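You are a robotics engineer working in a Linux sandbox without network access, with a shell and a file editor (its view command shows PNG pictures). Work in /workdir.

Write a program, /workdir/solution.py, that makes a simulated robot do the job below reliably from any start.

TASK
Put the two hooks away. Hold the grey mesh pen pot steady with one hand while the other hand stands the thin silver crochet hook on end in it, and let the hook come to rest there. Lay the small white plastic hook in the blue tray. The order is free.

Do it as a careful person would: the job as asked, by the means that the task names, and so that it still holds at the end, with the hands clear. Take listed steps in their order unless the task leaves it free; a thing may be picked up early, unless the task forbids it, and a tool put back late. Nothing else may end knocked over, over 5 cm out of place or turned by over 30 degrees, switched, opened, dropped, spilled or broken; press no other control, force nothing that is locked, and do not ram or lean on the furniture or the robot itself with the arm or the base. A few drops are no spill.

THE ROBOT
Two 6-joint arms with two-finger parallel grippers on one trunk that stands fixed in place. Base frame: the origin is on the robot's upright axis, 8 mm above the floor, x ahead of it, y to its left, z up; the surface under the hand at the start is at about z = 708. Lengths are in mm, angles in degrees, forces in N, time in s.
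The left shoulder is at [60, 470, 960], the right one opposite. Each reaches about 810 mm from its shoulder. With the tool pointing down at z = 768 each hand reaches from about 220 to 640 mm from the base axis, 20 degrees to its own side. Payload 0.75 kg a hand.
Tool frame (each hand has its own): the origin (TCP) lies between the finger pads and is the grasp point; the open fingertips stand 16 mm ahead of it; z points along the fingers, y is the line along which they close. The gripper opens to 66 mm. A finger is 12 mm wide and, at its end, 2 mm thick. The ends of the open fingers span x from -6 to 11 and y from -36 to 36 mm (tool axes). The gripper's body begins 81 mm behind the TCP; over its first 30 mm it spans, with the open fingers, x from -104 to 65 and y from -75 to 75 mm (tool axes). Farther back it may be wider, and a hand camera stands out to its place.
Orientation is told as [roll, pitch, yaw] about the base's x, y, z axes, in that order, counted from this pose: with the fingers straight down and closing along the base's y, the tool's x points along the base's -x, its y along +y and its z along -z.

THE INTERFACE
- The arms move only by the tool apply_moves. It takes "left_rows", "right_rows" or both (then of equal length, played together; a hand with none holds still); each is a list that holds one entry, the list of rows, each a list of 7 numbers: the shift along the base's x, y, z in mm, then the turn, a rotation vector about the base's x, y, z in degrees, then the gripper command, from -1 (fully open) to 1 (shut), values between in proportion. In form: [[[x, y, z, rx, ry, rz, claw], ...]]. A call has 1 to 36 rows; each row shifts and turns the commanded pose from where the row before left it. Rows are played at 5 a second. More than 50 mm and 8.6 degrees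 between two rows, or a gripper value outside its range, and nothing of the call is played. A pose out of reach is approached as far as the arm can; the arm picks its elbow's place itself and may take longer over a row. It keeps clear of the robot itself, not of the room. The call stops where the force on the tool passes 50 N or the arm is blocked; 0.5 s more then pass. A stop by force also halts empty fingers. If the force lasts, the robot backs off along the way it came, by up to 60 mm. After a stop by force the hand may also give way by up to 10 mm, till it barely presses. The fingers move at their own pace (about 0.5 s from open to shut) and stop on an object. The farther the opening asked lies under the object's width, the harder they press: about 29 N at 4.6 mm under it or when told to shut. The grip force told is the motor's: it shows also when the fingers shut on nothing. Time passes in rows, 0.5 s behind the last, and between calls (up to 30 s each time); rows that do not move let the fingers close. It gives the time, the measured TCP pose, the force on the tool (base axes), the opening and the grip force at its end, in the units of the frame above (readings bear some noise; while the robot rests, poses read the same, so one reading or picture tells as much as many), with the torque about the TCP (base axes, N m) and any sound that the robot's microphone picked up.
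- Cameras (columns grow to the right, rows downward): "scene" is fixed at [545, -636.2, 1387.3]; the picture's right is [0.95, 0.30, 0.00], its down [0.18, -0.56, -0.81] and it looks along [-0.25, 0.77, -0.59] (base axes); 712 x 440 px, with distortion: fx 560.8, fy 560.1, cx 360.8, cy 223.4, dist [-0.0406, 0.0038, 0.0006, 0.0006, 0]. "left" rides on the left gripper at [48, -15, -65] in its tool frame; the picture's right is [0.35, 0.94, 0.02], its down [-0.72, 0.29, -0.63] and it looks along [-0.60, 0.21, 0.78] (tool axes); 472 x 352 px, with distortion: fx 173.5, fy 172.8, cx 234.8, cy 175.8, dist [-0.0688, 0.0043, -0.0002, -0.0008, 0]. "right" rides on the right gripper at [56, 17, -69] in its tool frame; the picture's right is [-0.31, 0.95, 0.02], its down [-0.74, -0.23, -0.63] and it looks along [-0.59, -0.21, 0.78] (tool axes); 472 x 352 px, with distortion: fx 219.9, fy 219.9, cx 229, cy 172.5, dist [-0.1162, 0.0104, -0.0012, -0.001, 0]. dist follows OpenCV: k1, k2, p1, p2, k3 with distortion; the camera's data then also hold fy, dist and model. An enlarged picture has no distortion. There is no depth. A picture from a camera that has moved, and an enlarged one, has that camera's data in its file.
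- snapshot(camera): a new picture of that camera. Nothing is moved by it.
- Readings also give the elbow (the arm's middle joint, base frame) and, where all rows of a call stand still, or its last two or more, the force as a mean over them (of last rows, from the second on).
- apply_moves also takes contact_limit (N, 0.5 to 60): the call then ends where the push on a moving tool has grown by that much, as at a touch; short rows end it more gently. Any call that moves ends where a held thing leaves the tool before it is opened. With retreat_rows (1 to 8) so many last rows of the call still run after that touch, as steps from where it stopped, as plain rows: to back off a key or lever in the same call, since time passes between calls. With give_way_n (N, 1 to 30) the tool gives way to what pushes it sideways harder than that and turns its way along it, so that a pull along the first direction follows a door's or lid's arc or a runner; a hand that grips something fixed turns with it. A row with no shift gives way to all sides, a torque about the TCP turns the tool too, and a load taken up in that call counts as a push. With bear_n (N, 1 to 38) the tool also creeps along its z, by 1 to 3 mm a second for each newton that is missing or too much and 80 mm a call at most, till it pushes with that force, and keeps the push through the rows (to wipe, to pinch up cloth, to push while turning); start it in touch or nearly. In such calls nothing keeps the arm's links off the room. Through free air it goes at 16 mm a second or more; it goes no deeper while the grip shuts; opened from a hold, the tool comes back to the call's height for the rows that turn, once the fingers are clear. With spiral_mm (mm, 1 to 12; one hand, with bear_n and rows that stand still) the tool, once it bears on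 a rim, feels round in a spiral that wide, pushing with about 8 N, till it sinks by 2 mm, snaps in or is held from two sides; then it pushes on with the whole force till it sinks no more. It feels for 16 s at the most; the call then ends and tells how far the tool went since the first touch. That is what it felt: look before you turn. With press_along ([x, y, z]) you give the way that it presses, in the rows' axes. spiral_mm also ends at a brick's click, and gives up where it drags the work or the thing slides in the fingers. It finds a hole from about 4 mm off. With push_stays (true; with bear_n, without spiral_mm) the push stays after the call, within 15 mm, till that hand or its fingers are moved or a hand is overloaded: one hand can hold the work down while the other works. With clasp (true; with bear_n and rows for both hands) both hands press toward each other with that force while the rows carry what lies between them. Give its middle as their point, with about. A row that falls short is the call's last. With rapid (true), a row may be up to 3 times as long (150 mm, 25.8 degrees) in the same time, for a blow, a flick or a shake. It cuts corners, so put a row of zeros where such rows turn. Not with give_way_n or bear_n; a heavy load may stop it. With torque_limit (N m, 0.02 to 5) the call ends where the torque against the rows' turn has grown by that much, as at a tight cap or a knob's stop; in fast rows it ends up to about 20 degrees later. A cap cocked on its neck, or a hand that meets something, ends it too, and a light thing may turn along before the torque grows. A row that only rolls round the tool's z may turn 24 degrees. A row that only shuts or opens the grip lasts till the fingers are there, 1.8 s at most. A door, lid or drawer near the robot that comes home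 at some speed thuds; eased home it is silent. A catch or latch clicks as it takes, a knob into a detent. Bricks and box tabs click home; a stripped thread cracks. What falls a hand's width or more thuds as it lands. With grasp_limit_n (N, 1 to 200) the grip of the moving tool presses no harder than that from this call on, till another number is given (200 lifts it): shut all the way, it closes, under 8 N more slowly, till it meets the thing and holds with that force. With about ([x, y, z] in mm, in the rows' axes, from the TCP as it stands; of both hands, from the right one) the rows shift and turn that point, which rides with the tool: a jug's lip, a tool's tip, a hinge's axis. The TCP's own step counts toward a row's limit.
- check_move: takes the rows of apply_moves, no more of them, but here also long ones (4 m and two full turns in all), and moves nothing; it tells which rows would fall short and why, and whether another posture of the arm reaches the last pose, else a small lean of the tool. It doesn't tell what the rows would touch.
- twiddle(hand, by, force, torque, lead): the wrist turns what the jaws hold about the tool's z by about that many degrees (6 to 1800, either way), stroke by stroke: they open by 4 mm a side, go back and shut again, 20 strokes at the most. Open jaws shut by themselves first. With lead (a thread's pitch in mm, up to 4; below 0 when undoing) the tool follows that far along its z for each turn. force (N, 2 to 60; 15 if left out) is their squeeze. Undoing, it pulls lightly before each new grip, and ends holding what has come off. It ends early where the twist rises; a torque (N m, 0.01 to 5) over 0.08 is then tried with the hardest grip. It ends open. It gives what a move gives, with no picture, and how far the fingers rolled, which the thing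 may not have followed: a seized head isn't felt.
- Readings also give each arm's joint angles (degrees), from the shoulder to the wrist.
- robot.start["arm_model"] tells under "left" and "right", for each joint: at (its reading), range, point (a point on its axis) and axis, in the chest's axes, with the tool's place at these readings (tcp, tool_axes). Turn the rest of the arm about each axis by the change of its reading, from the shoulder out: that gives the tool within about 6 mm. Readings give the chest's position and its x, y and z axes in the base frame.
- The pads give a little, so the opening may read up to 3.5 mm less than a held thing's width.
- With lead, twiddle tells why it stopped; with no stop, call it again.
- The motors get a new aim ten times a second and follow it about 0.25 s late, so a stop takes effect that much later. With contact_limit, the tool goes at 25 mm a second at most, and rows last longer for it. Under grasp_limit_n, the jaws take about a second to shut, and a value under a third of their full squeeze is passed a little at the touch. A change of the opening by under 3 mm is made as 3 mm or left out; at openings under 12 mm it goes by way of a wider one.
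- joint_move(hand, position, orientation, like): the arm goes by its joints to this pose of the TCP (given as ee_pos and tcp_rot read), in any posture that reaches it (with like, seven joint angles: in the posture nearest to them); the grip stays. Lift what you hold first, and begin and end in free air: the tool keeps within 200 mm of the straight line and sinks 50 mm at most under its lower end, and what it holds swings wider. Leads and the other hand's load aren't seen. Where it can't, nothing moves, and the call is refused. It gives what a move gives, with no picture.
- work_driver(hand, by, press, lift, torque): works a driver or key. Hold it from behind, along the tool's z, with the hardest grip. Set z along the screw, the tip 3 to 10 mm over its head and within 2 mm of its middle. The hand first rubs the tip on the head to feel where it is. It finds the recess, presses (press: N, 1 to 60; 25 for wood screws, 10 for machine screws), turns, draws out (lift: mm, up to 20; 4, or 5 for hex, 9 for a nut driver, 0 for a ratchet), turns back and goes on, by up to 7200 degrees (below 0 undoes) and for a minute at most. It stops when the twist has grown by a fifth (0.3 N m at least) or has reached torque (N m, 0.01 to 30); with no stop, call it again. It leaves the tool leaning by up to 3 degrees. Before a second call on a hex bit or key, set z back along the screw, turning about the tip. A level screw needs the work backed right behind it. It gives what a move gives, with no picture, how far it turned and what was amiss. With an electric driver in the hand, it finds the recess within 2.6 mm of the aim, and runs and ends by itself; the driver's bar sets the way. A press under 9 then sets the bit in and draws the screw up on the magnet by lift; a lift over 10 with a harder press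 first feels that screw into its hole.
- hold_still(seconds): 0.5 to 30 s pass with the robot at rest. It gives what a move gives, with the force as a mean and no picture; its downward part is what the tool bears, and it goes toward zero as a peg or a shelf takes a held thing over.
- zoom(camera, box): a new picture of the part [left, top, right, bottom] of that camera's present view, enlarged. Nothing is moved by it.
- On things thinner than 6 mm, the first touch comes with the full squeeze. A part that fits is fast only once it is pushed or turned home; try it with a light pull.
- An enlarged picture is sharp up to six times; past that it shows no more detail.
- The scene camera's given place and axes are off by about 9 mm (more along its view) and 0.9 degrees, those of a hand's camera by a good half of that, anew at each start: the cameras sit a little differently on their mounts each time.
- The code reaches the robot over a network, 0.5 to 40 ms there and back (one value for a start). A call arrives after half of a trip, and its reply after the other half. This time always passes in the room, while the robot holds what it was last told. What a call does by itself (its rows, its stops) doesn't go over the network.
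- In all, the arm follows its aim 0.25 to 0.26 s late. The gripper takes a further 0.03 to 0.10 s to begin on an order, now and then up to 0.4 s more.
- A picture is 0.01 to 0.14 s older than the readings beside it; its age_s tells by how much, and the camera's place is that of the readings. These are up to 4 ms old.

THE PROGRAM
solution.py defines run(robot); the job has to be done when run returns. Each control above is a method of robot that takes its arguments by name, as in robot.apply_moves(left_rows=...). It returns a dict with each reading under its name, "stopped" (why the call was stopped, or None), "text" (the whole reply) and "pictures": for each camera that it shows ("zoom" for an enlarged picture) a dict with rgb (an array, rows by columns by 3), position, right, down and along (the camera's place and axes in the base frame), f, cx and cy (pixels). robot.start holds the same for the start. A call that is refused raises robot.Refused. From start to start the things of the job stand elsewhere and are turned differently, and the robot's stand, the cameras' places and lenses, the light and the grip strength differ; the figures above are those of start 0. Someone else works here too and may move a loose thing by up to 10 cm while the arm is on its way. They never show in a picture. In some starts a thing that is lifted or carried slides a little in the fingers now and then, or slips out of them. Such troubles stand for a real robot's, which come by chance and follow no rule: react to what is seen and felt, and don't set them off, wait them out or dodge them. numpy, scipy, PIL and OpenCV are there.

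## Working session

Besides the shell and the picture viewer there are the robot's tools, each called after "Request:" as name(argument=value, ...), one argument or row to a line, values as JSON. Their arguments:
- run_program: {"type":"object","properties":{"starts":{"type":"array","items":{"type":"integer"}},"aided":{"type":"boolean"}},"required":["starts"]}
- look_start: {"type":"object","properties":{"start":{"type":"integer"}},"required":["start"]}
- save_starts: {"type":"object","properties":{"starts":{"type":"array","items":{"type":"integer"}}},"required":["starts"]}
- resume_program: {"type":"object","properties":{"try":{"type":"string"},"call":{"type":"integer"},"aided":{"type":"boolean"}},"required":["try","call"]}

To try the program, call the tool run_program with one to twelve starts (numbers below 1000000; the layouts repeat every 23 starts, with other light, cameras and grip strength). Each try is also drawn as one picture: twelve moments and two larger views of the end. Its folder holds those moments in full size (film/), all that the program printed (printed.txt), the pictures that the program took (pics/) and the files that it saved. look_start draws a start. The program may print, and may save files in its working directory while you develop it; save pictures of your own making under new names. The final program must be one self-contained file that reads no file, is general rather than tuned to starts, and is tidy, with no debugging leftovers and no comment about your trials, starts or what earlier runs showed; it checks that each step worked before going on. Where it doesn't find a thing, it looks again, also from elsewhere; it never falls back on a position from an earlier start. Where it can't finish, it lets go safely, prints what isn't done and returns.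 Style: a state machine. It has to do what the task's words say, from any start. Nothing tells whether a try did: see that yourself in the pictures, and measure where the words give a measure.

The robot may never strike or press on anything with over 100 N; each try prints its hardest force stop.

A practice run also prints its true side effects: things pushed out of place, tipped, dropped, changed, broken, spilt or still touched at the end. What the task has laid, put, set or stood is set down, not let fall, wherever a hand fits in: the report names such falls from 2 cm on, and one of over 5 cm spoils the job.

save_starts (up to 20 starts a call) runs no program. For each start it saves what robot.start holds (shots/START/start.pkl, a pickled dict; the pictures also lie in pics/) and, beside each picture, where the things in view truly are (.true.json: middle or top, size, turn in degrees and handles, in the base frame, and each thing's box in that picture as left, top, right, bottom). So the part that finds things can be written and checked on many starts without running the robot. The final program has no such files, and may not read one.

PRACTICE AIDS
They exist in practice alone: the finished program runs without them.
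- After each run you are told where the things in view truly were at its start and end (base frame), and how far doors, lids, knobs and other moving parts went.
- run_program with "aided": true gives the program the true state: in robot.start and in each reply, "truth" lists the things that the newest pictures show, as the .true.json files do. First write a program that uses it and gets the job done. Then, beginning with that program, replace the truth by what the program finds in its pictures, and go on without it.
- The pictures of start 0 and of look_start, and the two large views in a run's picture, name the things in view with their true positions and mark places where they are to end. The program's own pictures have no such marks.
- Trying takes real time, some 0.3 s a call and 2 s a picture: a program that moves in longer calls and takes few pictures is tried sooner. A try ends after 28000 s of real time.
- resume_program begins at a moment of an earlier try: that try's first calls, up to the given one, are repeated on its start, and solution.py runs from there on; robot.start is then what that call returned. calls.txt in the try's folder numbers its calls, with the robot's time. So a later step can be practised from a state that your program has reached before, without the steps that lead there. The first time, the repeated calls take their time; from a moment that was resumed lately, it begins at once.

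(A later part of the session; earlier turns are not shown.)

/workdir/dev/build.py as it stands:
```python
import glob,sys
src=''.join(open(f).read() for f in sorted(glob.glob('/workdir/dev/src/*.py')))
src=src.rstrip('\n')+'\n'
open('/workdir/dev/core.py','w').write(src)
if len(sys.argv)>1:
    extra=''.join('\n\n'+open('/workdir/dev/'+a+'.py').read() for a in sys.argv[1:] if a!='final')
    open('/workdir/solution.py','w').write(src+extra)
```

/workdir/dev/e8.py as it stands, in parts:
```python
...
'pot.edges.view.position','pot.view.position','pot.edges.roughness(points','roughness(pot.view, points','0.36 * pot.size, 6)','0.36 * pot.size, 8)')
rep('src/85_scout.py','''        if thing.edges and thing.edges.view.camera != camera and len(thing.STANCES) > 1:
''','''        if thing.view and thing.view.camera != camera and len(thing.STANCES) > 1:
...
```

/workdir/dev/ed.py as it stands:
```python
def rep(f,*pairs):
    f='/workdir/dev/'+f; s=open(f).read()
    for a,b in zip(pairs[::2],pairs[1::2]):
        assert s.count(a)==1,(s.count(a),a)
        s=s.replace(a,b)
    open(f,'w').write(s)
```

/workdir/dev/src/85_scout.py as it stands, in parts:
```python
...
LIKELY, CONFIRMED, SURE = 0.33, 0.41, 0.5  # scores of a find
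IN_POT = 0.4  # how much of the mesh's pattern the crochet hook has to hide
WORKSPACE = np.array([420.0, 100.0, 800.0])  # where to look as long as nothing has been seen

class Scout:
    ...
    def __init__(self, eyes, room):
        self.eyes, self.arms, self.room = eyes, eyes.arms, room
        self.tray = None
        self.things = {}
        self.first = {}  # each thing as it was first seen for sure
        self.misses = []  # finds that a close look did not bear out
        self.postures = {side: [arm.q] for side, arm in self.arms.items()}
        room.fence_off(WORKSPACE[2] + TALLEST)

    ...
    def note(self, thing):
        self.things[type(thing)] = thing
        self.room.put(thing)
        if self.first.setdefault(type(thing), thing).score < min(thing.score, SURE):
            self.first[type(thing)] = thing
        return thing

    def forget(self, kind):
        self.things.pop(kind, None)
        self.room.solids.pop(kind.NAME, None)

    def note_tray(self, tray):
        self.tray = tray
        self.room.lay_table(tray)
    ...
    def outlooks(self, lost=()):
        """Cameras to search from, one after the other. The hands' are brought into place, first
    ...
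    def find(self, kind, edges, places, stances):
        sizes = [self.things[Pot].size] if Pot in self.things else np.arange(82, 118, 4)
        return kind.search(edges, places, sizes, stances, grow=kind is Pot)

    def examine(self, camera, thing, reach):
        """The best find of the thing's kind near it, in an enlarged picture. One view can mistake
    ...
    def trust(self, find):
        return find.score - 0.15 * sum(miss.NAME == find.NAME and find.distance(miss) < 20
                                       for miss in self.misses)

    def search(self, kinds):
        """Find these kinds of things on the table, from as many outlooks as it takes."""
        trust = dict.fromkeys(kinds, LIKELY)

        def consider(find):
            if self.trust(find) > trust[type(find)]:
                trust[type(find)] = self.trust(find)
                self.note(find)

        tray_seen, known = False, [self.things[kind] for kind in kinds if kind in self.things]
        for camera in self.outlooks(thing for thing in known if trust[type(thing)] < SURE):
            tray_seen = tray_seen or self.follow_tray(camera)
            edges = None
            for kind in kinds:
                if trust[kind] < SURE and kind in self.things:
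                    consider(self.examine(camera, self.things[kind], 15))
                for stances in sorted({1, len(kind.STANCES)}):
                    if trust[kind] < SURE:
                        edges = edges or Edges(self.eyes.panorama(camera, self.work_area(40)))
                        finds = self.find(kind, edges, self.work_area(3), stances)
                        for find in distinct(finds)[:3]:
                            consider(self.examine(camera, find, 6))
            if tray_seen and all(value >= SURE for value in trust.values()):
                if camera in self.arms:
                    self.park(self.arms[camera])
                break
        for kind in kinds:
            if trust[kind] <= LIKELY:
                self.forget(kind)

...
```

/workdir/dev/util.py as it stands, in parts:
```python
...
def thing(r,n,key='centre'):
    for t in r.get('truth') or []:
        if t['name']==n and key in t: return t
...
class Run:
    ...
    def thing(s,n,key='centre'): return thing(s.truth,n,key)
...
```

View /workdir/runs/050_start137/pics/063_scene.png

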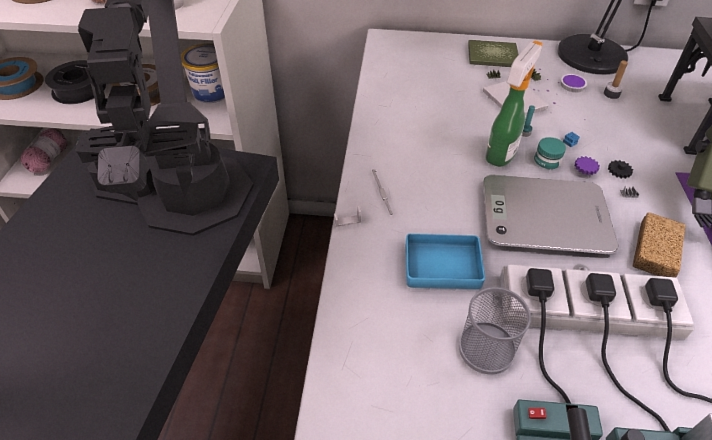

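```bash
cd /workdir/dev && cat src/90_job.py
```

```text
# --------------------------------------------------------------------------------------
# The job
# --------------------------------------------------------------------------------------

class State(enum.Enum):
    FIND_TRAY = enum.auto()
    CALIBRATE = enum.auto()
    SURVEY = enum.auto()
    CHOOSE = enum.auto()
    PICK_WHITE_HOOK = enum.auto()
    LAY_WHITE_HOOK = enum.auto()
    LAY_BACK_CROCHET_HOOK = enum.auto()
    FETCH_POT = enum.auto()
    HOLD_POT = enum.auto()
    PICK_CROCHET_HOOK = enum.auto()
    STAND_CROCHET_HOOK = enum.auto()
    RELEASE_POT = enum.auto()
    RETURN_POT = enum.auto()
    RECOVER = enum.auto()
    LOOK_AROUND = enum.auto()
    GIVE_UP = enum.auto()
    DONE = enum.auto()


class Job:
    """The state machine: each state is a method that does its step and returns the next state."""
    GOALS = {WhiteHook: "the white hook does not lie in the blue tray",
             CrochetHook: "the crochet hook does not stand in the pen pot"}

    def __init__(self, robot):
        self.link, self.calibration, self.room = Link(robot), Calibration(robot.start), Room()
        self.hands = [Hand(side, self.link, self.calibration, self.room)
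                      for side in ("right", "left")]
        self.hands[0].other, self.hands[1].other = self.hands[::-1]
        self.eyes = Eyes(self.link, self.calibration, {hand.side: hand for hand in self.hands})
        self.scout = Scout(self.eyes, self.room)
        self.things = self.scout.things
        self.worker = self.hands[1]
        self.overviews = []
        self.calibrated = False
        self.to_do = set(self.GOALS)
        self.rod_lifted = False
        self.pot_home = None  # where the pot stood, as long as it stands elsewhere
        self.setbacks = []
        self.hemmed_in = False  # whether the last setback was for want of a way

    def run(self):
        """Go from state to state. A fit that breaks down on a picture counts as a setback."""
        state = State.FIND_TRAY
        while state is not State.DONE:
            try:
                state = getattr(self, state.name.lower())()
            except (Setback, ValueError, cv2.error) as setback:
                print(f"Setback in {state.name}: {setback}.")
                self.setbacks.append(str(setback))
                self.hemmed_in = isinstance(setback, NoWay)
                hopeless = len(self.setbacks) > 14 or self.setbacks.count(str(setback)) > 4
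                state = State.GIVE_UP if hopeless else State.RECOVER

    def find_tray(self):
        self.calibration.sightings.clear()
        self.scout.park(*self.hands)
        for camera in self.scout.outlooks():
            self.overviews.append(self.eyes.whole(camera))
            tray = self.calibration.tray = search_tray(self.overviews[-1])
            if tray is not None and self.scout.sight_tray(camera, 2 * DEG):
                return State.CALIBRATE
        raise Setback("the blue tray was not found")

    def calibrate(self):
        for hand in self.hands:
            sighted = 0
            for _ in range(9):
                if sighted < 5 and self.scout.overlook(hand, self.scout.tray.place, 27 * DEG):
                    self.overviews.append(self.eyes.whole(hand.side))
                    self.calibration.add_fingers(self.overviews[-1])
                    sighted += self.scout.sight_tray(hand.side, (14 if sighted == 0 else 6) * DEG)
            self.scout.park(hand)
            if sighted < 2:
                raise Setback(f"the {hand.side} hand could not see the tray")
        self.scout.sight_tray("scene", 6 * DEG)
        if self.calibration.worst_misfit() > 4:
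            raise Setback("the pictures of the tray do not agree")
        self.calibrated = True
        return State.SURVEY

    def survey(self):
        """See where the things are and what is left to do."""
        self.scout.park(self.worker, self.worker.other)
        self.scout.search([Pot, WhiteHook] + [CrochetHook] * (CrochetHook in self.to_do))
        self.room.map_clutter([self.calibration.place(view) for view in self.overviews],
                              self.scout.tray, self.scout.first.values())
        stood = CrochetHook not in self.to_do
        done = {WhiteHook: self.white_hook_lies(), CrochetHook: self.crochet_hook_stands()}
        self.to_do = {kind for kind in done if not done[kind]}
        if stood and not done[CrochetHook]:
            raise Setback("the crochet hook is not seen in the pot")
        return State.CHOOSE

    def white_hook_lies(self):
        hook = self.things.get(WhiteHook)
        return hook is not None and self.scout.tray.contains(hook.corners).all()

    def crochet_hook_stands(self):
        rod = self.things.get(CrochetHook)
        elsewhere = CrochetHook in self.to_do and rod is not None and rod.score >= SURE
        if elsewhere or not self.rod_lifted or Pot not in self.things:
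            return False
        return self.scout.rod_in_pot(self.scout.nearest_first(self.things[Pot])[0])

    def choose(self):
        """Choose the next part of the job that can be done, and the hand that does it."""
        pot, rod, hook = map(self.things.get, (Pot, CrochetHook, WhiteHook))
        if WhiteHook in self.to_do and hook:
            for hand in self.scout.nearest_first(hook):
                if plan_white_hook(hand, hook, self.scout.tray).possible:
                    self.worker = hand
                    return State.PICK_WHITE_HOOK
        if CrochetHook in self.to_do and rod and pot:
            hands = [hand for hand in self.scout.nearest_first(rod)
                     if rod_grasps(hand, rod).possible]
            strayed = rod.distance(self.scout.first[CrochetHook]) > 50
            cramped = strayed and rod.distance(pot) < 170
            for hand in hands:
                if not cramped and plan_hold(hand.other, rod, pot).possible:
                    self.worker = hand
                    return State.HOLD_POT
            for hand in hands:
                if strayed and plan_rod_back(hand, rod, self.scout.first[CrochetHook]).possible:
                    self.worker = hand
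                    return State.LAY_BACK_CROCHET_HOOK
            if hands:
                return State.FETCH_POT
        if self.pot_home is not None and pot:
            return State.RETURN_POT
        if self.to_do:
            raise NoWay("a thing was not found or is out of reach")
        return State.DONE

    def reach_for(self, hand, kind, plan, height):
        """Bring the open hand over a thing, looking at it on the way. Returns the grasp."""
        purpose = f"to grasp the {kind.NAME}"
        grasp = plan(self.things[kind]).best(purpose)
        thing = self.scout.confirm(hand, kind, hand.joints(grasp.tcp + UP * height, grasp.axes))
        grasp = plan(thing).best(purpose)
        hand.bring_over(grasp, height)
        seen = self.scout.last_look(hand, kind)
        swing = seen.axes @ thing.axes.T
        grasp.tcp, grasp.axes = seen.centre + swing @ (grasp.tcp - thing.centre), swing @ grasp.axes
        hand.grip(grasp.gap)
        hand.settle(grasp.tcp + UP * (height - 12), grasp.axes)
        return grasp

    def pick_white_hook(self):
        hand, tray = self.worker, self.scout.tray
        grasp = self.reach_for(hand, WhiteHook, lambda hook: plan_white_hook(hand, hook, tray), 45)
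        hand.settle(grasp.tcp, grasp.axes, step=6)
        hand.close_on(self.things[WhiteHook], 20)
        hand.lift(tray.top - tray.place[2] + 14)
        return State.LAY_WHITE_HOOK

    def lay_white_hook(self):
        hand = self.worker
        for _ in range(4):
            tray = self.scout.tray
            pose = poses_in_tray(hand, hand.grasp, hand.thing, tray).best("to reach into the tray")
            hand.bring_over(pose, tray.top - tray.floor[2] + 14, margin=8)
            if not (self.scout.follow_tray(hand.side) or self.scout.follow_tray("scene")):
                break
            if np.linalg.norm(self.scout.tray.place - tray.place) < 8:
                self.scout.note(hand.set_down(pose))
                hand.rise(55)
                return State.SURVEY
        raise Setback("the tray is not under the hand")

    def take_crochet_hook(self, plan):
        hand = self.worker
        grasp = self.reach_for(hand, CrochetHook, plan, 35)
        if not hand.touch_down(grasp.tcp, grasp.axes):
            raise Setback("the fingers did not meet the table")
        hand.close_on(self.things[CrochetHook], 200)
        self.rod_lifted = True
        hand.lift(35)

    def lay_back_crochet_hook(self):
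        """Take the crochet hook from where the hands would be in each other's way."""
        hand, first = self.worker, self.scout.first[CrochetHook]
        self.take_crochet_hook(lambda rod: plan_rod_back(hand, rod, first))
        pose = poses_as_first(hand, hand.grasp, hand.thing, first).best("to lay the hook back")
        hand.bring_over(pose, 35)
        self.scout.note(hand.set_down(pose))
        hand.rise(45)
        return State.SURVEY

    def hold_pot(self):
        hand, rod = self.worker.other, self.things[CrochetHook]
        if rod.score < SURE:
            rod = self.scout.confirm(self.worker, CrochetHook, self.worker.q)
            self.scout.park(self.worker)
        grasp = self.reach_for(hand, Pot, lambda pot: plan_hold(hand, rod, pot), 35)
        hand.settle(grasp.tcp, grasp.axes, step=6, within=1.5)
        hand.close_on(self.things[Pot], 7)
        return State.PICK_CROCHET_HOOK

    def pick_crochet_hook(self):
        hand, holder = self.worker, self.worker.other

        def plan(rod):
            grasps, costs = plan_rod(hand, rod, holder.thing, [holder.balls(holder.q)])
            return Poses(grasps.tcp, grasps.axes, grasps.gap, costs[0])

        self.take_crochet_hook(plan)
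        return State.STAND_CROCHET_HOOK

    def stand_crochet_hook(self):
        hand, holder = self.worker, self.worker.other
        height = holder.thing.size + OVER_RIM
        stands = standing_poses(hand, hand.held, holder.thing)
        stands.cost += stands.crowding(hand, [holder.balls(holder.q)], height, hand.load)[0]
        pose = stands.best("to stand the crochet hook in the pot")
        hand.bring_over(pose, height)
        holder.check_hold()
        self.scout.note(hand.set_down(pose))
        self.link.call("hold_still", seconds=1)
        tcp, axes = hand.pose
        hand.glide(tcp + 25 * (UP - axes[:, 2]), axes, step=6)
        self.link.call("hold_still", seconds=3)
        self.to_do.remove(CrochetHook)
        return State.RELEASE_POT

    def release_pot(self):
        self.scout.park(self.worker)
        self.worker.other.let_go()
        self.worker.other.rise(45)
        return State.SURVEY

    def fetch_pot(self):
        """Bring a pot that only one hand can reach to where both can."""
        self.move_pot(place_for_pot(self.room, self.things[Pot]))
        return State.SURVEY

    def return_pot(self):
        if np.linalg.norm(self.things[Pot].foot - self.pot_home) > 25:
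            self.move_pot(self.pot_home)
            return State.SURVEY
        self.pot_home = None
        return State.CHOOSE

    def move_pot(self, place):
        pot = self.things[Pot]
        costs = [plan_pot_move(hand, pot, place).cost.min(initial=np.inf) for hand in self.hands]
        hand = self.worker = self.hands[np.argmin(costs)]
        grasp = self.reach_for(hand, Pot, lambda pot: plan_pot_move(hand, pot, place), 45)
        hand.settle(grasp.tcp, grasp.axes, step=6, within=1.5)
        hand.close_on(self.things[Pot], 15)
        if self.pot_home is None:
            self.pot_home = hand.thing.foot
        hand.lift(17)
        pose = Poses(hand.grasp.tcp + place - hand.thing.foot, hand.grasp.axes, grasp.gap, 0.0)
        hand.settle(pose.tcp + UP * 17, pose.axes, step=10)
        self.scout.note(hand.set_down(pose))
        hand.rise(60)

    def free_hand(self, hand):
        """Put back what the hand still carries, open it and lift it clear."""
        if hand.holds and len(hand.load):
            hand.bring_over(hand.grasp, 35)
            self.scout.note(hand.set_down(hand.grasp))
        hand.let_go()
        for by in (45, 30, 15):
            if self.calibrated and self.room.clearance(hand.balls(hand.q), ("unmapped",)) < 20:
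                with contextlib.suppress(NoWay):
                    hand.rise(by)

    def recover(self):
        for hand in self.hands:
            hand.failures.append(hand.q)
        self.free_hand(self.worker)
        self.scout.park(self.worker)
        self.free_hand(self.worker.other)
        if not self.calibrated:
            return State.FIND_TRAY
        return State.LOOK_AROUND if self.hemmed_in else State.SURVEY

    def look_around(self):
        """More pictures from above make the map finer, which may open a way."""
        for thing in self.things.values():
            hand = self.scout.nearest_first(thing)[0]
            self.scout.park(hand.other)
            if self.scout.overlook(hand, thing.centre, 60 * DEG):
                self.overviews.append(self.eyes.whole(hand.side))
        return State.SURVEY

    def give_up(self):
        for hand in (self.worker, self.worker.other):
            for step in (self.free_hand, Hand.let_go, self.scout.park):
                with contextlib.suppress(Setback):
                    step(hand)
        undone = [goal for kind, goal in self.GOALS.items() if kind in self.to_do]
        undone += ["the pen pot is not back at its place"] * (self.pot_home is not None)
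        print(f"Not done: {'; '.join(undone) or 'the last check'}. Reason: {self.setbacks[-1]}.")
        return State.DONE


def run(robot):
    Job(robot).run()
```

```bash
cd /workdir/dev && python3 - <<'EOF'
from ed import rep
rep('src/85_scout.py',
'''        self.misses = []  # finds that a close look did not bear out
''',
'''        self.sizes = np.arange(82, 118, 4)  # narrowed down once the pot has been seen for sure
        self.misses = []  # finds that a close look did not bear out
''',
'''            self.first[type(thing)] = thing
        return thing
''',
'''            self.first[type(thing)] = thing
        if isinstance(thing, Pot) and thing.score >= SURE:
            self.sizes = [thing.size]
        return thing
''',
'''        sizes = [self.things[Pot].size] if Pot in self.things else np.arange(82, 118, 4)
        return kind.search(edges, places, sizes, stances, grow=kind is Pot)
''',
'''        return kind.search(edges, places, self.sizes, stances, grow=kind is Pot)
''',
'''        tray_seen, known = False, [self.things[kind] for kind in kinds if kind in self.things]
        for camera in self.outlooks(thing for thing in known if trust[type(thing)] < SURE):
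''',
'''        tray_seen, last = False, {kind: self.things[kind] for kind in kinds if kind in self.things}
        for camera in self.outlooks(last[kind] for kind in last if trust[kind] < SURE):
''',
'''                if trust[kind] < SURE and kind in self.things:
                    consider(self.examine(camera, self.things[kind], 15))
''',
'''                for thing in dict.fromkeys([last.get(kind), self.things.get(kind)]):
                    if thing and trust[kind] < SURE:
                        consider(self.examine(camera, thing, 15))
''')
EOF
python3 build.py devlog trace && python3 -c "import ast;ast.parse(open('/workdir/solution.py').read())" && sed -n '/def search/,/def face/p' src/85_scout.py
```

```text
    def search(self, kinds):
        """Find these kinds of things on the table, from as many outlooks as it takes."""
        trust = dict.fromkeys(kinds, LIKELY)

        def consider(find):
            if self.trust(find) > trust[type(find)]:
                trust[type(find)] = self.trust(find)
                self.note(find)

        tray_seen, last = False, {kind: self.things[kind] for kind in kinds if kind in self.things}
        for camera in self.outlooks(last[kind] for kind in last if trust[kind] < SURE):
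            tray_seen = tray_seen or self.follow_tray(camera)
            edges = None
            for kind in kinds:
                for thing in dict.fromkeys([last.get(kind), self.things.get(kind)]):
                    if thing and trust[kind] < SURE:
                        consider(self.examine(camera, thing, 15))
                for stances in sorted({1, len(kind.STANCES)}):
                    if trust[kind] < SURE:
                        edges = edges or Edges(self.eyes.panorama(camera, self.work_area(40)))
                        finds = self.find(kind, edges, self.work_area(3), stances)
                        for find in distinct(finds)[:3]:
                            consider(self.examine(camera, find, 6))
            if tray_seen and all(value >= SURE for value in trust.values()):
                if camera in self.arms:
                    self.park(self.arms[camera])
                break
        for kind in kinds:
            if trust[kind] <= LIKELY:
                self.forget(kind)

    def face(self, arm, thing, near, side=UP, leeway=(23 * DEG, 63 * DEG)):
```

```bash
cd /workdir/dev && python3 - <<'EOF'
from ed import rep
rep('src/85_scout.py',
'''WORKSPACE = np.array(''',
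'''SIZES = np.arange(82, 118, 4)  # how tall the pot may be
WORKSPACE = np.array(''',
'''        self.sizes = np.arange(82, 118, 4)  # narrowed''',
'''        self.sizes = SIZES  # narrowed''',
'''        self.room.solids.pop(kind.NAME, None)
''',
'''        self.room.solids.pop(kind.NAME, None)
        if kind is Pot:
            self.sizes = SIZES
''')
EOF
grep -n "SIZES" src/*.py; python3 build.py devlog trace
```

```text
src/85_scout.py:7:SIZES = np.arange(82, 118, 4)  # how tall the pot may be
src/85_scout.py:19:        self.sizes = SIZES  # narrowed down once the pot has been seen for sure
src/85_scout.py:45:            self.sizes = SIZES
```

Request:
run_program(
  starts=[137,22,45,1005],
  aided=true,
)

```text
start 137: the program ran to its end; ended at 408 s after 288 calls; force stops 0; side effects: none; picture: runs/051_start137/film.png
truly, at the start (base frame, mm): pen pot middle [626.0, 269.0, 866.0], turned 75.0 degrees; crochet hook middle [403.0, 573.0, 817.0], turned -2.0 degrees; white printed hook middle [355.0, 481.0, 830.0], turned -153.0 degrees; blue parts tray top [541.0, 416.0, 817.0], turned -79.0 degrees; blue parts tray middle [541.0, 416.0, 828.0], turned 11.0 degrees; kitchen scale tare button middle [634.0, 505.0, 835.0], slid to -0.0 (shut 0.0, open 2.0); press plug middle [694.0, 373.0, 859.0], turned 7.0 degrees; plate cleaner bottle middle [631.0, 748.0, 934.0], turned -112.0 degrees; plate cleaner bottle trigger middle [643.0, 778.0, 1006.0], turned to -0.0 degrees (shut 0.0, open 20.0); kitchen scale middle [718.0, 574.0, 824.0], turned -83.0 degrees; press cord middle [716.0, 266.0, 835.0]
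truly, at the end (base frame, mm): pen pot middle [624.0, 268.0, 866.0], turned 73.0 degrees; crochet hook middle [634.0, 294.0, 881.0], turned -71.0 degrees; pot top [624.0, 268.0, 818.0], turned 73.0 degrees; white printed hook middle [542.0, 414.0, 834.0], turned -153.0 degrees; blue parts tray top [541.0, 416.0, 817.0], turned -79.0 degrees; blue parts tray middle [541.0, 416.0, 828.0], turned 11.0 degrees
truly, parts that move: kitchen scale tare button slides from 0 (shut) to 2 (open) mm: -0 at the start, -0 to -0 on the way, -0 at the end; plate cleaner bottle trigger turns from 0 (shut) to 20 (open) degrees: -0 at the start, -0 to -0 on the way, -0 at the end; dryer start key slides from 0 (shut) to 2 (open) mm: -0 at the start, -0 to -0 on the way, -0 at the end; press handle slides from 0 (shut) to 47 (open) mm: -0 at the start, -0 to -0 on the way, -0 at the end; dryer heat dial turns from 0 (shut) to 90 (open) degrees: 0 at the start, 0 to 0 on the way, 0 at the end; press heater switch turns from -12 (shut) to 12 (open) degrees: -12 at the start, -12 to -12 on the way, -12 at the end; dryer lid turns from 0 (shut) to 100 (open) degrees: -0 at the start, -0 to -0 on the way, -0 at the end; brass insert slides from 0 (shut) to 6 (open) mm: 0 at the start, 0 to 0 on the way, 0 at the end

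start 22: the program ran to its end; ended at 403 s after 284 calls; force stops 0; side effects: none; picture: runs/051_start22/film.png
truly, at the start (base frame, mm): pen pot middle [626.0, 269.0, 866.0], turned 75.0 degrees; crochet hook middle [403.0, 573.0, 817.0], turned -2.0 degrees; white printed hook middle [355.0, 481.0, 830.0], turned -153.0 degrees; blue parts tray top [541.0, 416.0, 817.0], turned -79.0 degrees; blue parts tray middle [541.0, 416.0, 828.0], turned 11.0 degrees; kitchen scale tare button middle [634.0, 505.0, 835.0], slid to -0.0 (shut 0.0, open 2.0); press plug middle [694.0, 373.0, 859.0], turned 7.0 degrees
truly, at the end (base frame, mm): pen pot middle [628.0, 272.0, 866.0], turned 82.0 degrees; crochet hook middle [634.0, 299.0, 880.0], turned -78.0 degrees; pot top [628.0, 272.0, 818.0], turned 82.0 degrees; white printed hook middle [540.0, 415.0, 834.0], turned -141.0 degrees; blue parts tray top [541.0, 416.0, 817.0], turned -79.0 degrees; blue parts tray middle [541.0, 416.0, 828.0], turned 11.0 degrees
truly, parts that move: kitchen scale tare button slides from 0 (shut) to 2 (open) mm: -0 at the start, -0 to -0 on the way, -0 at the end; press handle slides from 0 (shut) to 47 (open) mm: -0 at the start, -0 to -0 on the way, -0 at the end; plate cleaner bottle trigger turns from 0 (shut) to 20 (open) degrees: -0 at the start, -0 to -0 on the way, -0 at the end; press heater switch turns from -12 (shut) to 12 (open) degrees: -12 at the start, -12 to -12 on the way, -12 at the end; brass insert slides from 0 (shut) to 6 (open) mm: 0 at the start, 0 to 0 on the way, 0 at the end; dryer start key slides from 0 (shut) to 2 (open) mm: -0 at the start, -0 to -0 on the way, -0 at the end; dryer lid turns from 0 (shut) to 100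 (open) degrees: -0 at the start, -0 to -0 on the way, -0 at the end; dryer heat dial turns from 0 (shut) to 90 (open) degrees: 0 at the start, 0 to 0 on the way, 0 at the end
Setback in PICK_WHITE_HOOK: the white hook is no longer under the hand.

start 45: the program ran to its end; ended at 380 s after 281 calls; force stops 0; side effects: none; picture: runs/051_start45/film.png
truly, at the start (base frame, mm): pen pot middle [626.0, 269.0, 866.0], turned 75.0 degrees; crochet hook middle [403.0, 573.0, 817.0], turned -2.0 degrees; pot top [626.0, 269.0, 818.0], turned 75.0 degrees; white printed hook middle [355.0, 481.0, 830.0], turned -153.0 degrees; blue parts tray top [541.0, 416.0, 817.0], turned -79.0 degrees; blue parts tray middle [541.0, 416.0, 828.0], turned 11.0 degrees
truly, at the end (base frame, mm): pen pot middle [632.0, 269.0, 866.0], turned 76.0 degrees; crochet hook middle [641.0, 292.0, 879.0], turned -67.0 degrees; pot top [632.0, 269.0, 818.0], turned 76.0 degrees; white printed hook middle [540.0, 416.0, 834.0], turned -160.0 degrees; blue parts tray top [541.0, 416.0, 817.0], turned -79.0 degrees; blue parts tray middle [541.0, 416.0, 828.0], turned 11.0 degrees
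truly, parts that move: press handle slides from 0 (shut) to 47 (open) mm: -0 at the start, -0 to -0 on the way, -0 at the end; press heater switch turns from -12 (shut) to 12 (open) degrees: -12 at the start, -12 to -12 on the way, -12 at the end; brass insert slides from 0 (shut) to 6 (open) mm: 0 at the start, 0 to 0 on the way, 0 at the end; kitchen scale tare button slides from 0 (shut) to 2 (open) mm: -0 at the start, -0 to -0 on the way, -0 at the end; dryer start key slides from 0 (shut) to 2 (open) mm: -0 at the start, -0 to -0 on the way, -0 at the end; dryer lid turns from 0 (shut) to 100 (open) degrees: -0 at the start, -0 to -0 on the way, -0 at the end; dryer heat dial turns from 0 (shut) to 90 (open) degrees: 0 at the start, 0 to 0 on the way, 0 at the end
Setback in PICK_WHITE_HOOK: the white hook is no longer under the hand.

start 1005: the program ran to its end; ended at 309 s after 186 calls; force stops 0; side effects: none; picture: runs/051_start1005/film.png
truly, at the start (base frame, mm): pen pot middle [356.0, 51.0, 780.0], turned -81.0 degrees; crochet hook middle [314.0, 427.0, 732.0], turned -177.0 degrees; pot top [356.0, 51.0, 734.0], turned -81.0 degrees; white printed hook middle [225.0, 303.0, 745.0], turned 92.0 degrees; blue parts tray top [362.0, 259.0, 733.0], turned -179.0 degrees; plate cleaner bottle trigger middle [484.0, 538.0, 902.0], turned to -0.0 degrees (shut 0.0, open 20.0); press handle middle [545.0, -63.0, 866.0], slid to -0.0 (shut 0.0, open 43.0); press heater switch middle [484.0, 16.0, 762.0], turned to -12.0 degrees (shut -12.0, open 12.0); plate cleaner bottle middle [458.0, 552.0, 837.0], turned 152.0 degrees; blue mounting block middle [429.0, -153.0, 739.0], turned 10.0 degrees; press cord middle [517.0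, 103.0, 749.0]; insert press middle [537.0, -44.0, 832.0], turned -3.0 degrees; blue parts tray middle [362.0, 259.0, 743.0], turned -89.0 degrees; press plug middle [514.0, 201.0, 770.0], turned -3.0 degrees; dryer start key middle [479.0, -211.0, 770.0], slid to -0.0 (shut 0.0, open 1.0); kitchen scale tare button middle [493.0, 312.0, 748.0], slid to -0.0 (shut 0.0, open 2.0)
truly, at the end (base frame, mm): pen pot middle [356.0, 53.0, 780.0], turned -80.0 degrees; crochet hook middle [383.0, 49.0, 796.0], turned 159.0 degrees; pot top [356.0, 53.0, 734.0], turned -80.0 degrees; white printed hook middle [364.0, 256.0, 749.0], turned 32.0 degrees; blue parts tray top [362.0, 259.0, 733.0], turned -179.0 degrees; blue parts tray middle [362.0, 259.0, 743.0], turned -89.0 degrees; plate cleaner bottle trigger middle [484.0, 538.0, 902.0], turned to -0.0 degrees (shut 0.0, open 20.0); kitchen scale tare button middle [493.0, 312.0, 748.0], slid to -0.0 (shut 0.0, open 2.0); press plug middle [514.0, 201.0, 770.0], turned -3.0 degrees; plate cleaner bottle middle [458.0, 552.0, 837.0], turned 152.0 degrees; dryer heat dial middle [473.0, -335.0, 780.0], turned to 0.0 degrees (shut 0.0, open 90.0); dryer start key middle [479.0, -211.0, 770.0], slid to -0.0 (shut 0.0, open 1.0); kitchen scale middle [578.0, 361.0, 738.0], turned -93.0 degrees; blue mounting block middle [429.0, -153.0, 739.0], turned 10.0 degrees; dryer plug middle [600.0, 198.0, 770.0], turned -3.0 degrees; press cord middle [517.0, 103.0, 749.0]
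truly, parts that move: plate cleaner bottle trigger turns from 0 (shut) to 20 (open) degrees: -0 at the start, -0 to -0 on the way, -0 at the end; press handle slides from 0 (shut) to 43 (open) mm: -0 at the start, -0 to -0 on the way, -0 at the end; press heater switch turns from -12 (shut) to 12 (open) degrees: -12 at the start, -12 to -12 on the way, -12 at the end; dryer start key slides from 0 (shut) to 1 (open) mm: -0 at the start, -0 to -0 on the way, -0 at the end; kitchen scale tare button slides from 0 (shut) to 2 (open) mm: -0 at the start, -0 to -0 on the way, -0 at the end; dryer heat dial turns from 0 (shut) to 90 (open) degrees: 0 at the start, 0 to 0 on the way, 0 at the end; dryer lid turns from 0 (shut) to 100 (open) degrees: -0 at the start, -0 to -0 on the way, -0 at the end; light strip switch turns from -12 (shut) to 12 (open) degrees: 12 at the start, 12 to 12 on the way, 12 at the end
```

```bash
cd /workdir/dev && for s in 22 45; do echo == $s; grep -n -B4 -A7 '!!' ../runs/051_start$s/out.txt | cut -c1-170; done; echo == 137; grep -A9 'fetch_pot ->' ../runs/051_start137/out.txt | cut -c1-170; python3 build.py final && python3 lint.py /workdir/solution.py; wc -l /workdir/solution.py; grep -n -i "truth\|open(\|pickle\|devlog" /workdir/solution.py
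```

```text
== 22
25-[64] best to see the white hook -> <pose [339.5 499.6 980.3] z[ 0. -0. -1.] gap66 cost1.2> 
26-[67] examine left 24 -> <white hook [355.3 481.3 829.5] yaw-153 up[0. 0. 1.] s104.8 sc0.61 err [ 0.3  0.3 -0.5]> 
27-[67] confirm left WhiteHook -> <white hook [355.3 481.3 829.5] yaw-153 up[0. 0. 1.] s104.8 sc0.61 err [ 0.3  0.3 -0.5]> 
28-[67] best to grasp the white hook -> <pose [375.5 489.8 843.1] z[ 0.1 -0.2 -1. ] gap24 cost3.3> 
29:[70] !! last_look left WhiteHook -> Setback the white hook is no longer under the hand
30:[70] !! reach_for left WhiteHook  45 -> Setback the white hook is no longer under the hand
31:[70] !! pick_white_hook -> Setback the white hook is no longer under the hand
32-[71] recover -> State.SURVEY =========== t=129.8
33-[73] follow_tray scene -> True [541.3 417.4 813.8] L128.7 err [ 0.3  1.4 -0.2]
34-[74] examine scene 15 -> <pen pot [631.5 269.8 866.3] yaw0 up[0. 0. 1.] s105.0 sc0.84 err [5.5 0.8 0.3]> 
35-[75] examine scene 15 -> <white hook [351.1 485.  829.5] yaw-153 up[0. 0. 1.] s104.8 sc-0.04 err [-55.9   7.   -0.5]> 
36-[84] examine scene 6 -> <white hook [408.7 477.1 829.6] yaw-154 up[0. 0. 1.] s105.0 sc0.74 err [ 1.7 -0.9 -0.4]> 
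37-[85] examine scene 6 -> <white hook [673.  332.7 829.6] yaw9 up[0. 0. 1.] s105.0 sc0.43 err [ 266.  -145.3   -0.4]> 
38-[86] examine scene 15 -> <crochet hook [402.  570.9 816.3] yaw118 up[0. 0. 1.] s105.0 sc0.63 err [-1.  -2.1 -0.7]> 
== 45
28-[63] best to see the white hook -> <pose [300.3 482.3 989.9] z[ 0.2 -0.  -1. ] gap66 cost1.3> 
29-[66] examine left 24 -> <white hook [355.  482.6 832.2] yaw-154 up[0. 0. 1.] s104.2 sc0.57 err [-0.   1.6  2.2]> 
30-[66] confirm left WhiteHook -> <white hook [355.  482.6 832.2] yaw-154 up[0. 0. 1.] s104.2 sc0.57 err [-0.   1.6  2.2]> 
31-[66] best to grasp the white hook -> <pose [375.2 490.9 845.8] z[ 0.1 -0.2 -1. ] gap24 cost3.9> 
32:[69] !! last_look left WhiteHook -> Setback the white hook is no longer under the hand
33:[69] !! reach_for left WhiteHook  45 -> Setback the white hook is no longer under the hand
34:[69] !! pick_white_hook -> Setback the white hook is no longer under the hand
35-[70] recover -> State.SURVEY =========== t=109.5
36-[72] follow_tray scene -> True [540.9 415.6 816.6] L128.2 err [-0.1 -0.4  2.6]
37-[73] examine scene 15 -> <pen pot [628.4 266.1 868.8] yaw0 up[0. 0. 1.] s104.4 sc0.79 err [ 2.4 -2.9  2.8]> 
38-[74] examine scene 15 -> <white hook [362.4 476.2 832.2] yaw-150 up[0. 0. 1.] s104.2 sc0.00 err [-56.6  36.2   2.2]> 
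39-[82] examine scene 6 -> <white hook [421.1 438.7 832.3] yaw-160 up[0. 0. 1.] s104.4 sc0.76 err [ 2.1 -1.3  2.3]> 
40-[83] examine scene 15 -> <crochet hook [403.8 571.3 819.1] yaw118 up[0. 0. 1.] s104.4 sc0.61 err [ 0.8 -1.7  2.1]> 
41-[83] search Pot,WhiteHook,CrochetHook -> None 
== 137
[136] fetch_pot -> State.SURVEY =========== t=208.8
[140] follow_tray scene -> True [541.1 414.9 815. ] L128.5 err [ 0.1 -1.1  1. ]
[141] examine scene 15 -> <pen pot [476.2  76.  866.2] yaw-0 up[ 0. -0.  1.] s102.5 sc0.00 err [-4.8  7.   0.2]> 
[149] examine scene 6 -> <pen pot [671.7 341.4 860.7] yaw0 up[0. 0. 1.] s91.3 sc0.35 err [190.7 272.4  -5.3]> 
[150] examine scene 6 -> <pen pot [522.6 339.8 866.5] yaw0 up[0. 0. 1.] s103.0 sc0.30 err [ 41.6 270.8   0.5]> 
[151] examine scene 6 -> <pen pot [296.  457.7 869. ] yaw0 up[0. 0. 1.] s108.0 sc0.29 err [-185.   388.7    3. ]> 
[152] examine scene 15 -> <white hook [542.8 415.5 830.4] yaw-153 up[0. 0. 1.] s102.5 sc0.65 err [ 0.8  1.5 -3.6]> 
[153] examine scene 15 -> <crochet hook [402.2 569.6 817.5] yaw118 up[0. 0. 1.] s102.5 sc0.59 err [-0.8 -3.4  0.5]> 
[156] examine left 15 -> <pen pot [475.9  71.4 866.3] yaw0 up[0. 0. 1.] s102.5 sc0.64 err [-5.1  2.4  0.3]> 
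[157] search Pot,WhiteHook,CrochetHook -> None 
undefined set()
unused ['__getitem__', '__lt__']
unused attrs []
unknown self attrs set()
long [] lines 2060
2060 /workdir/solution.py
```

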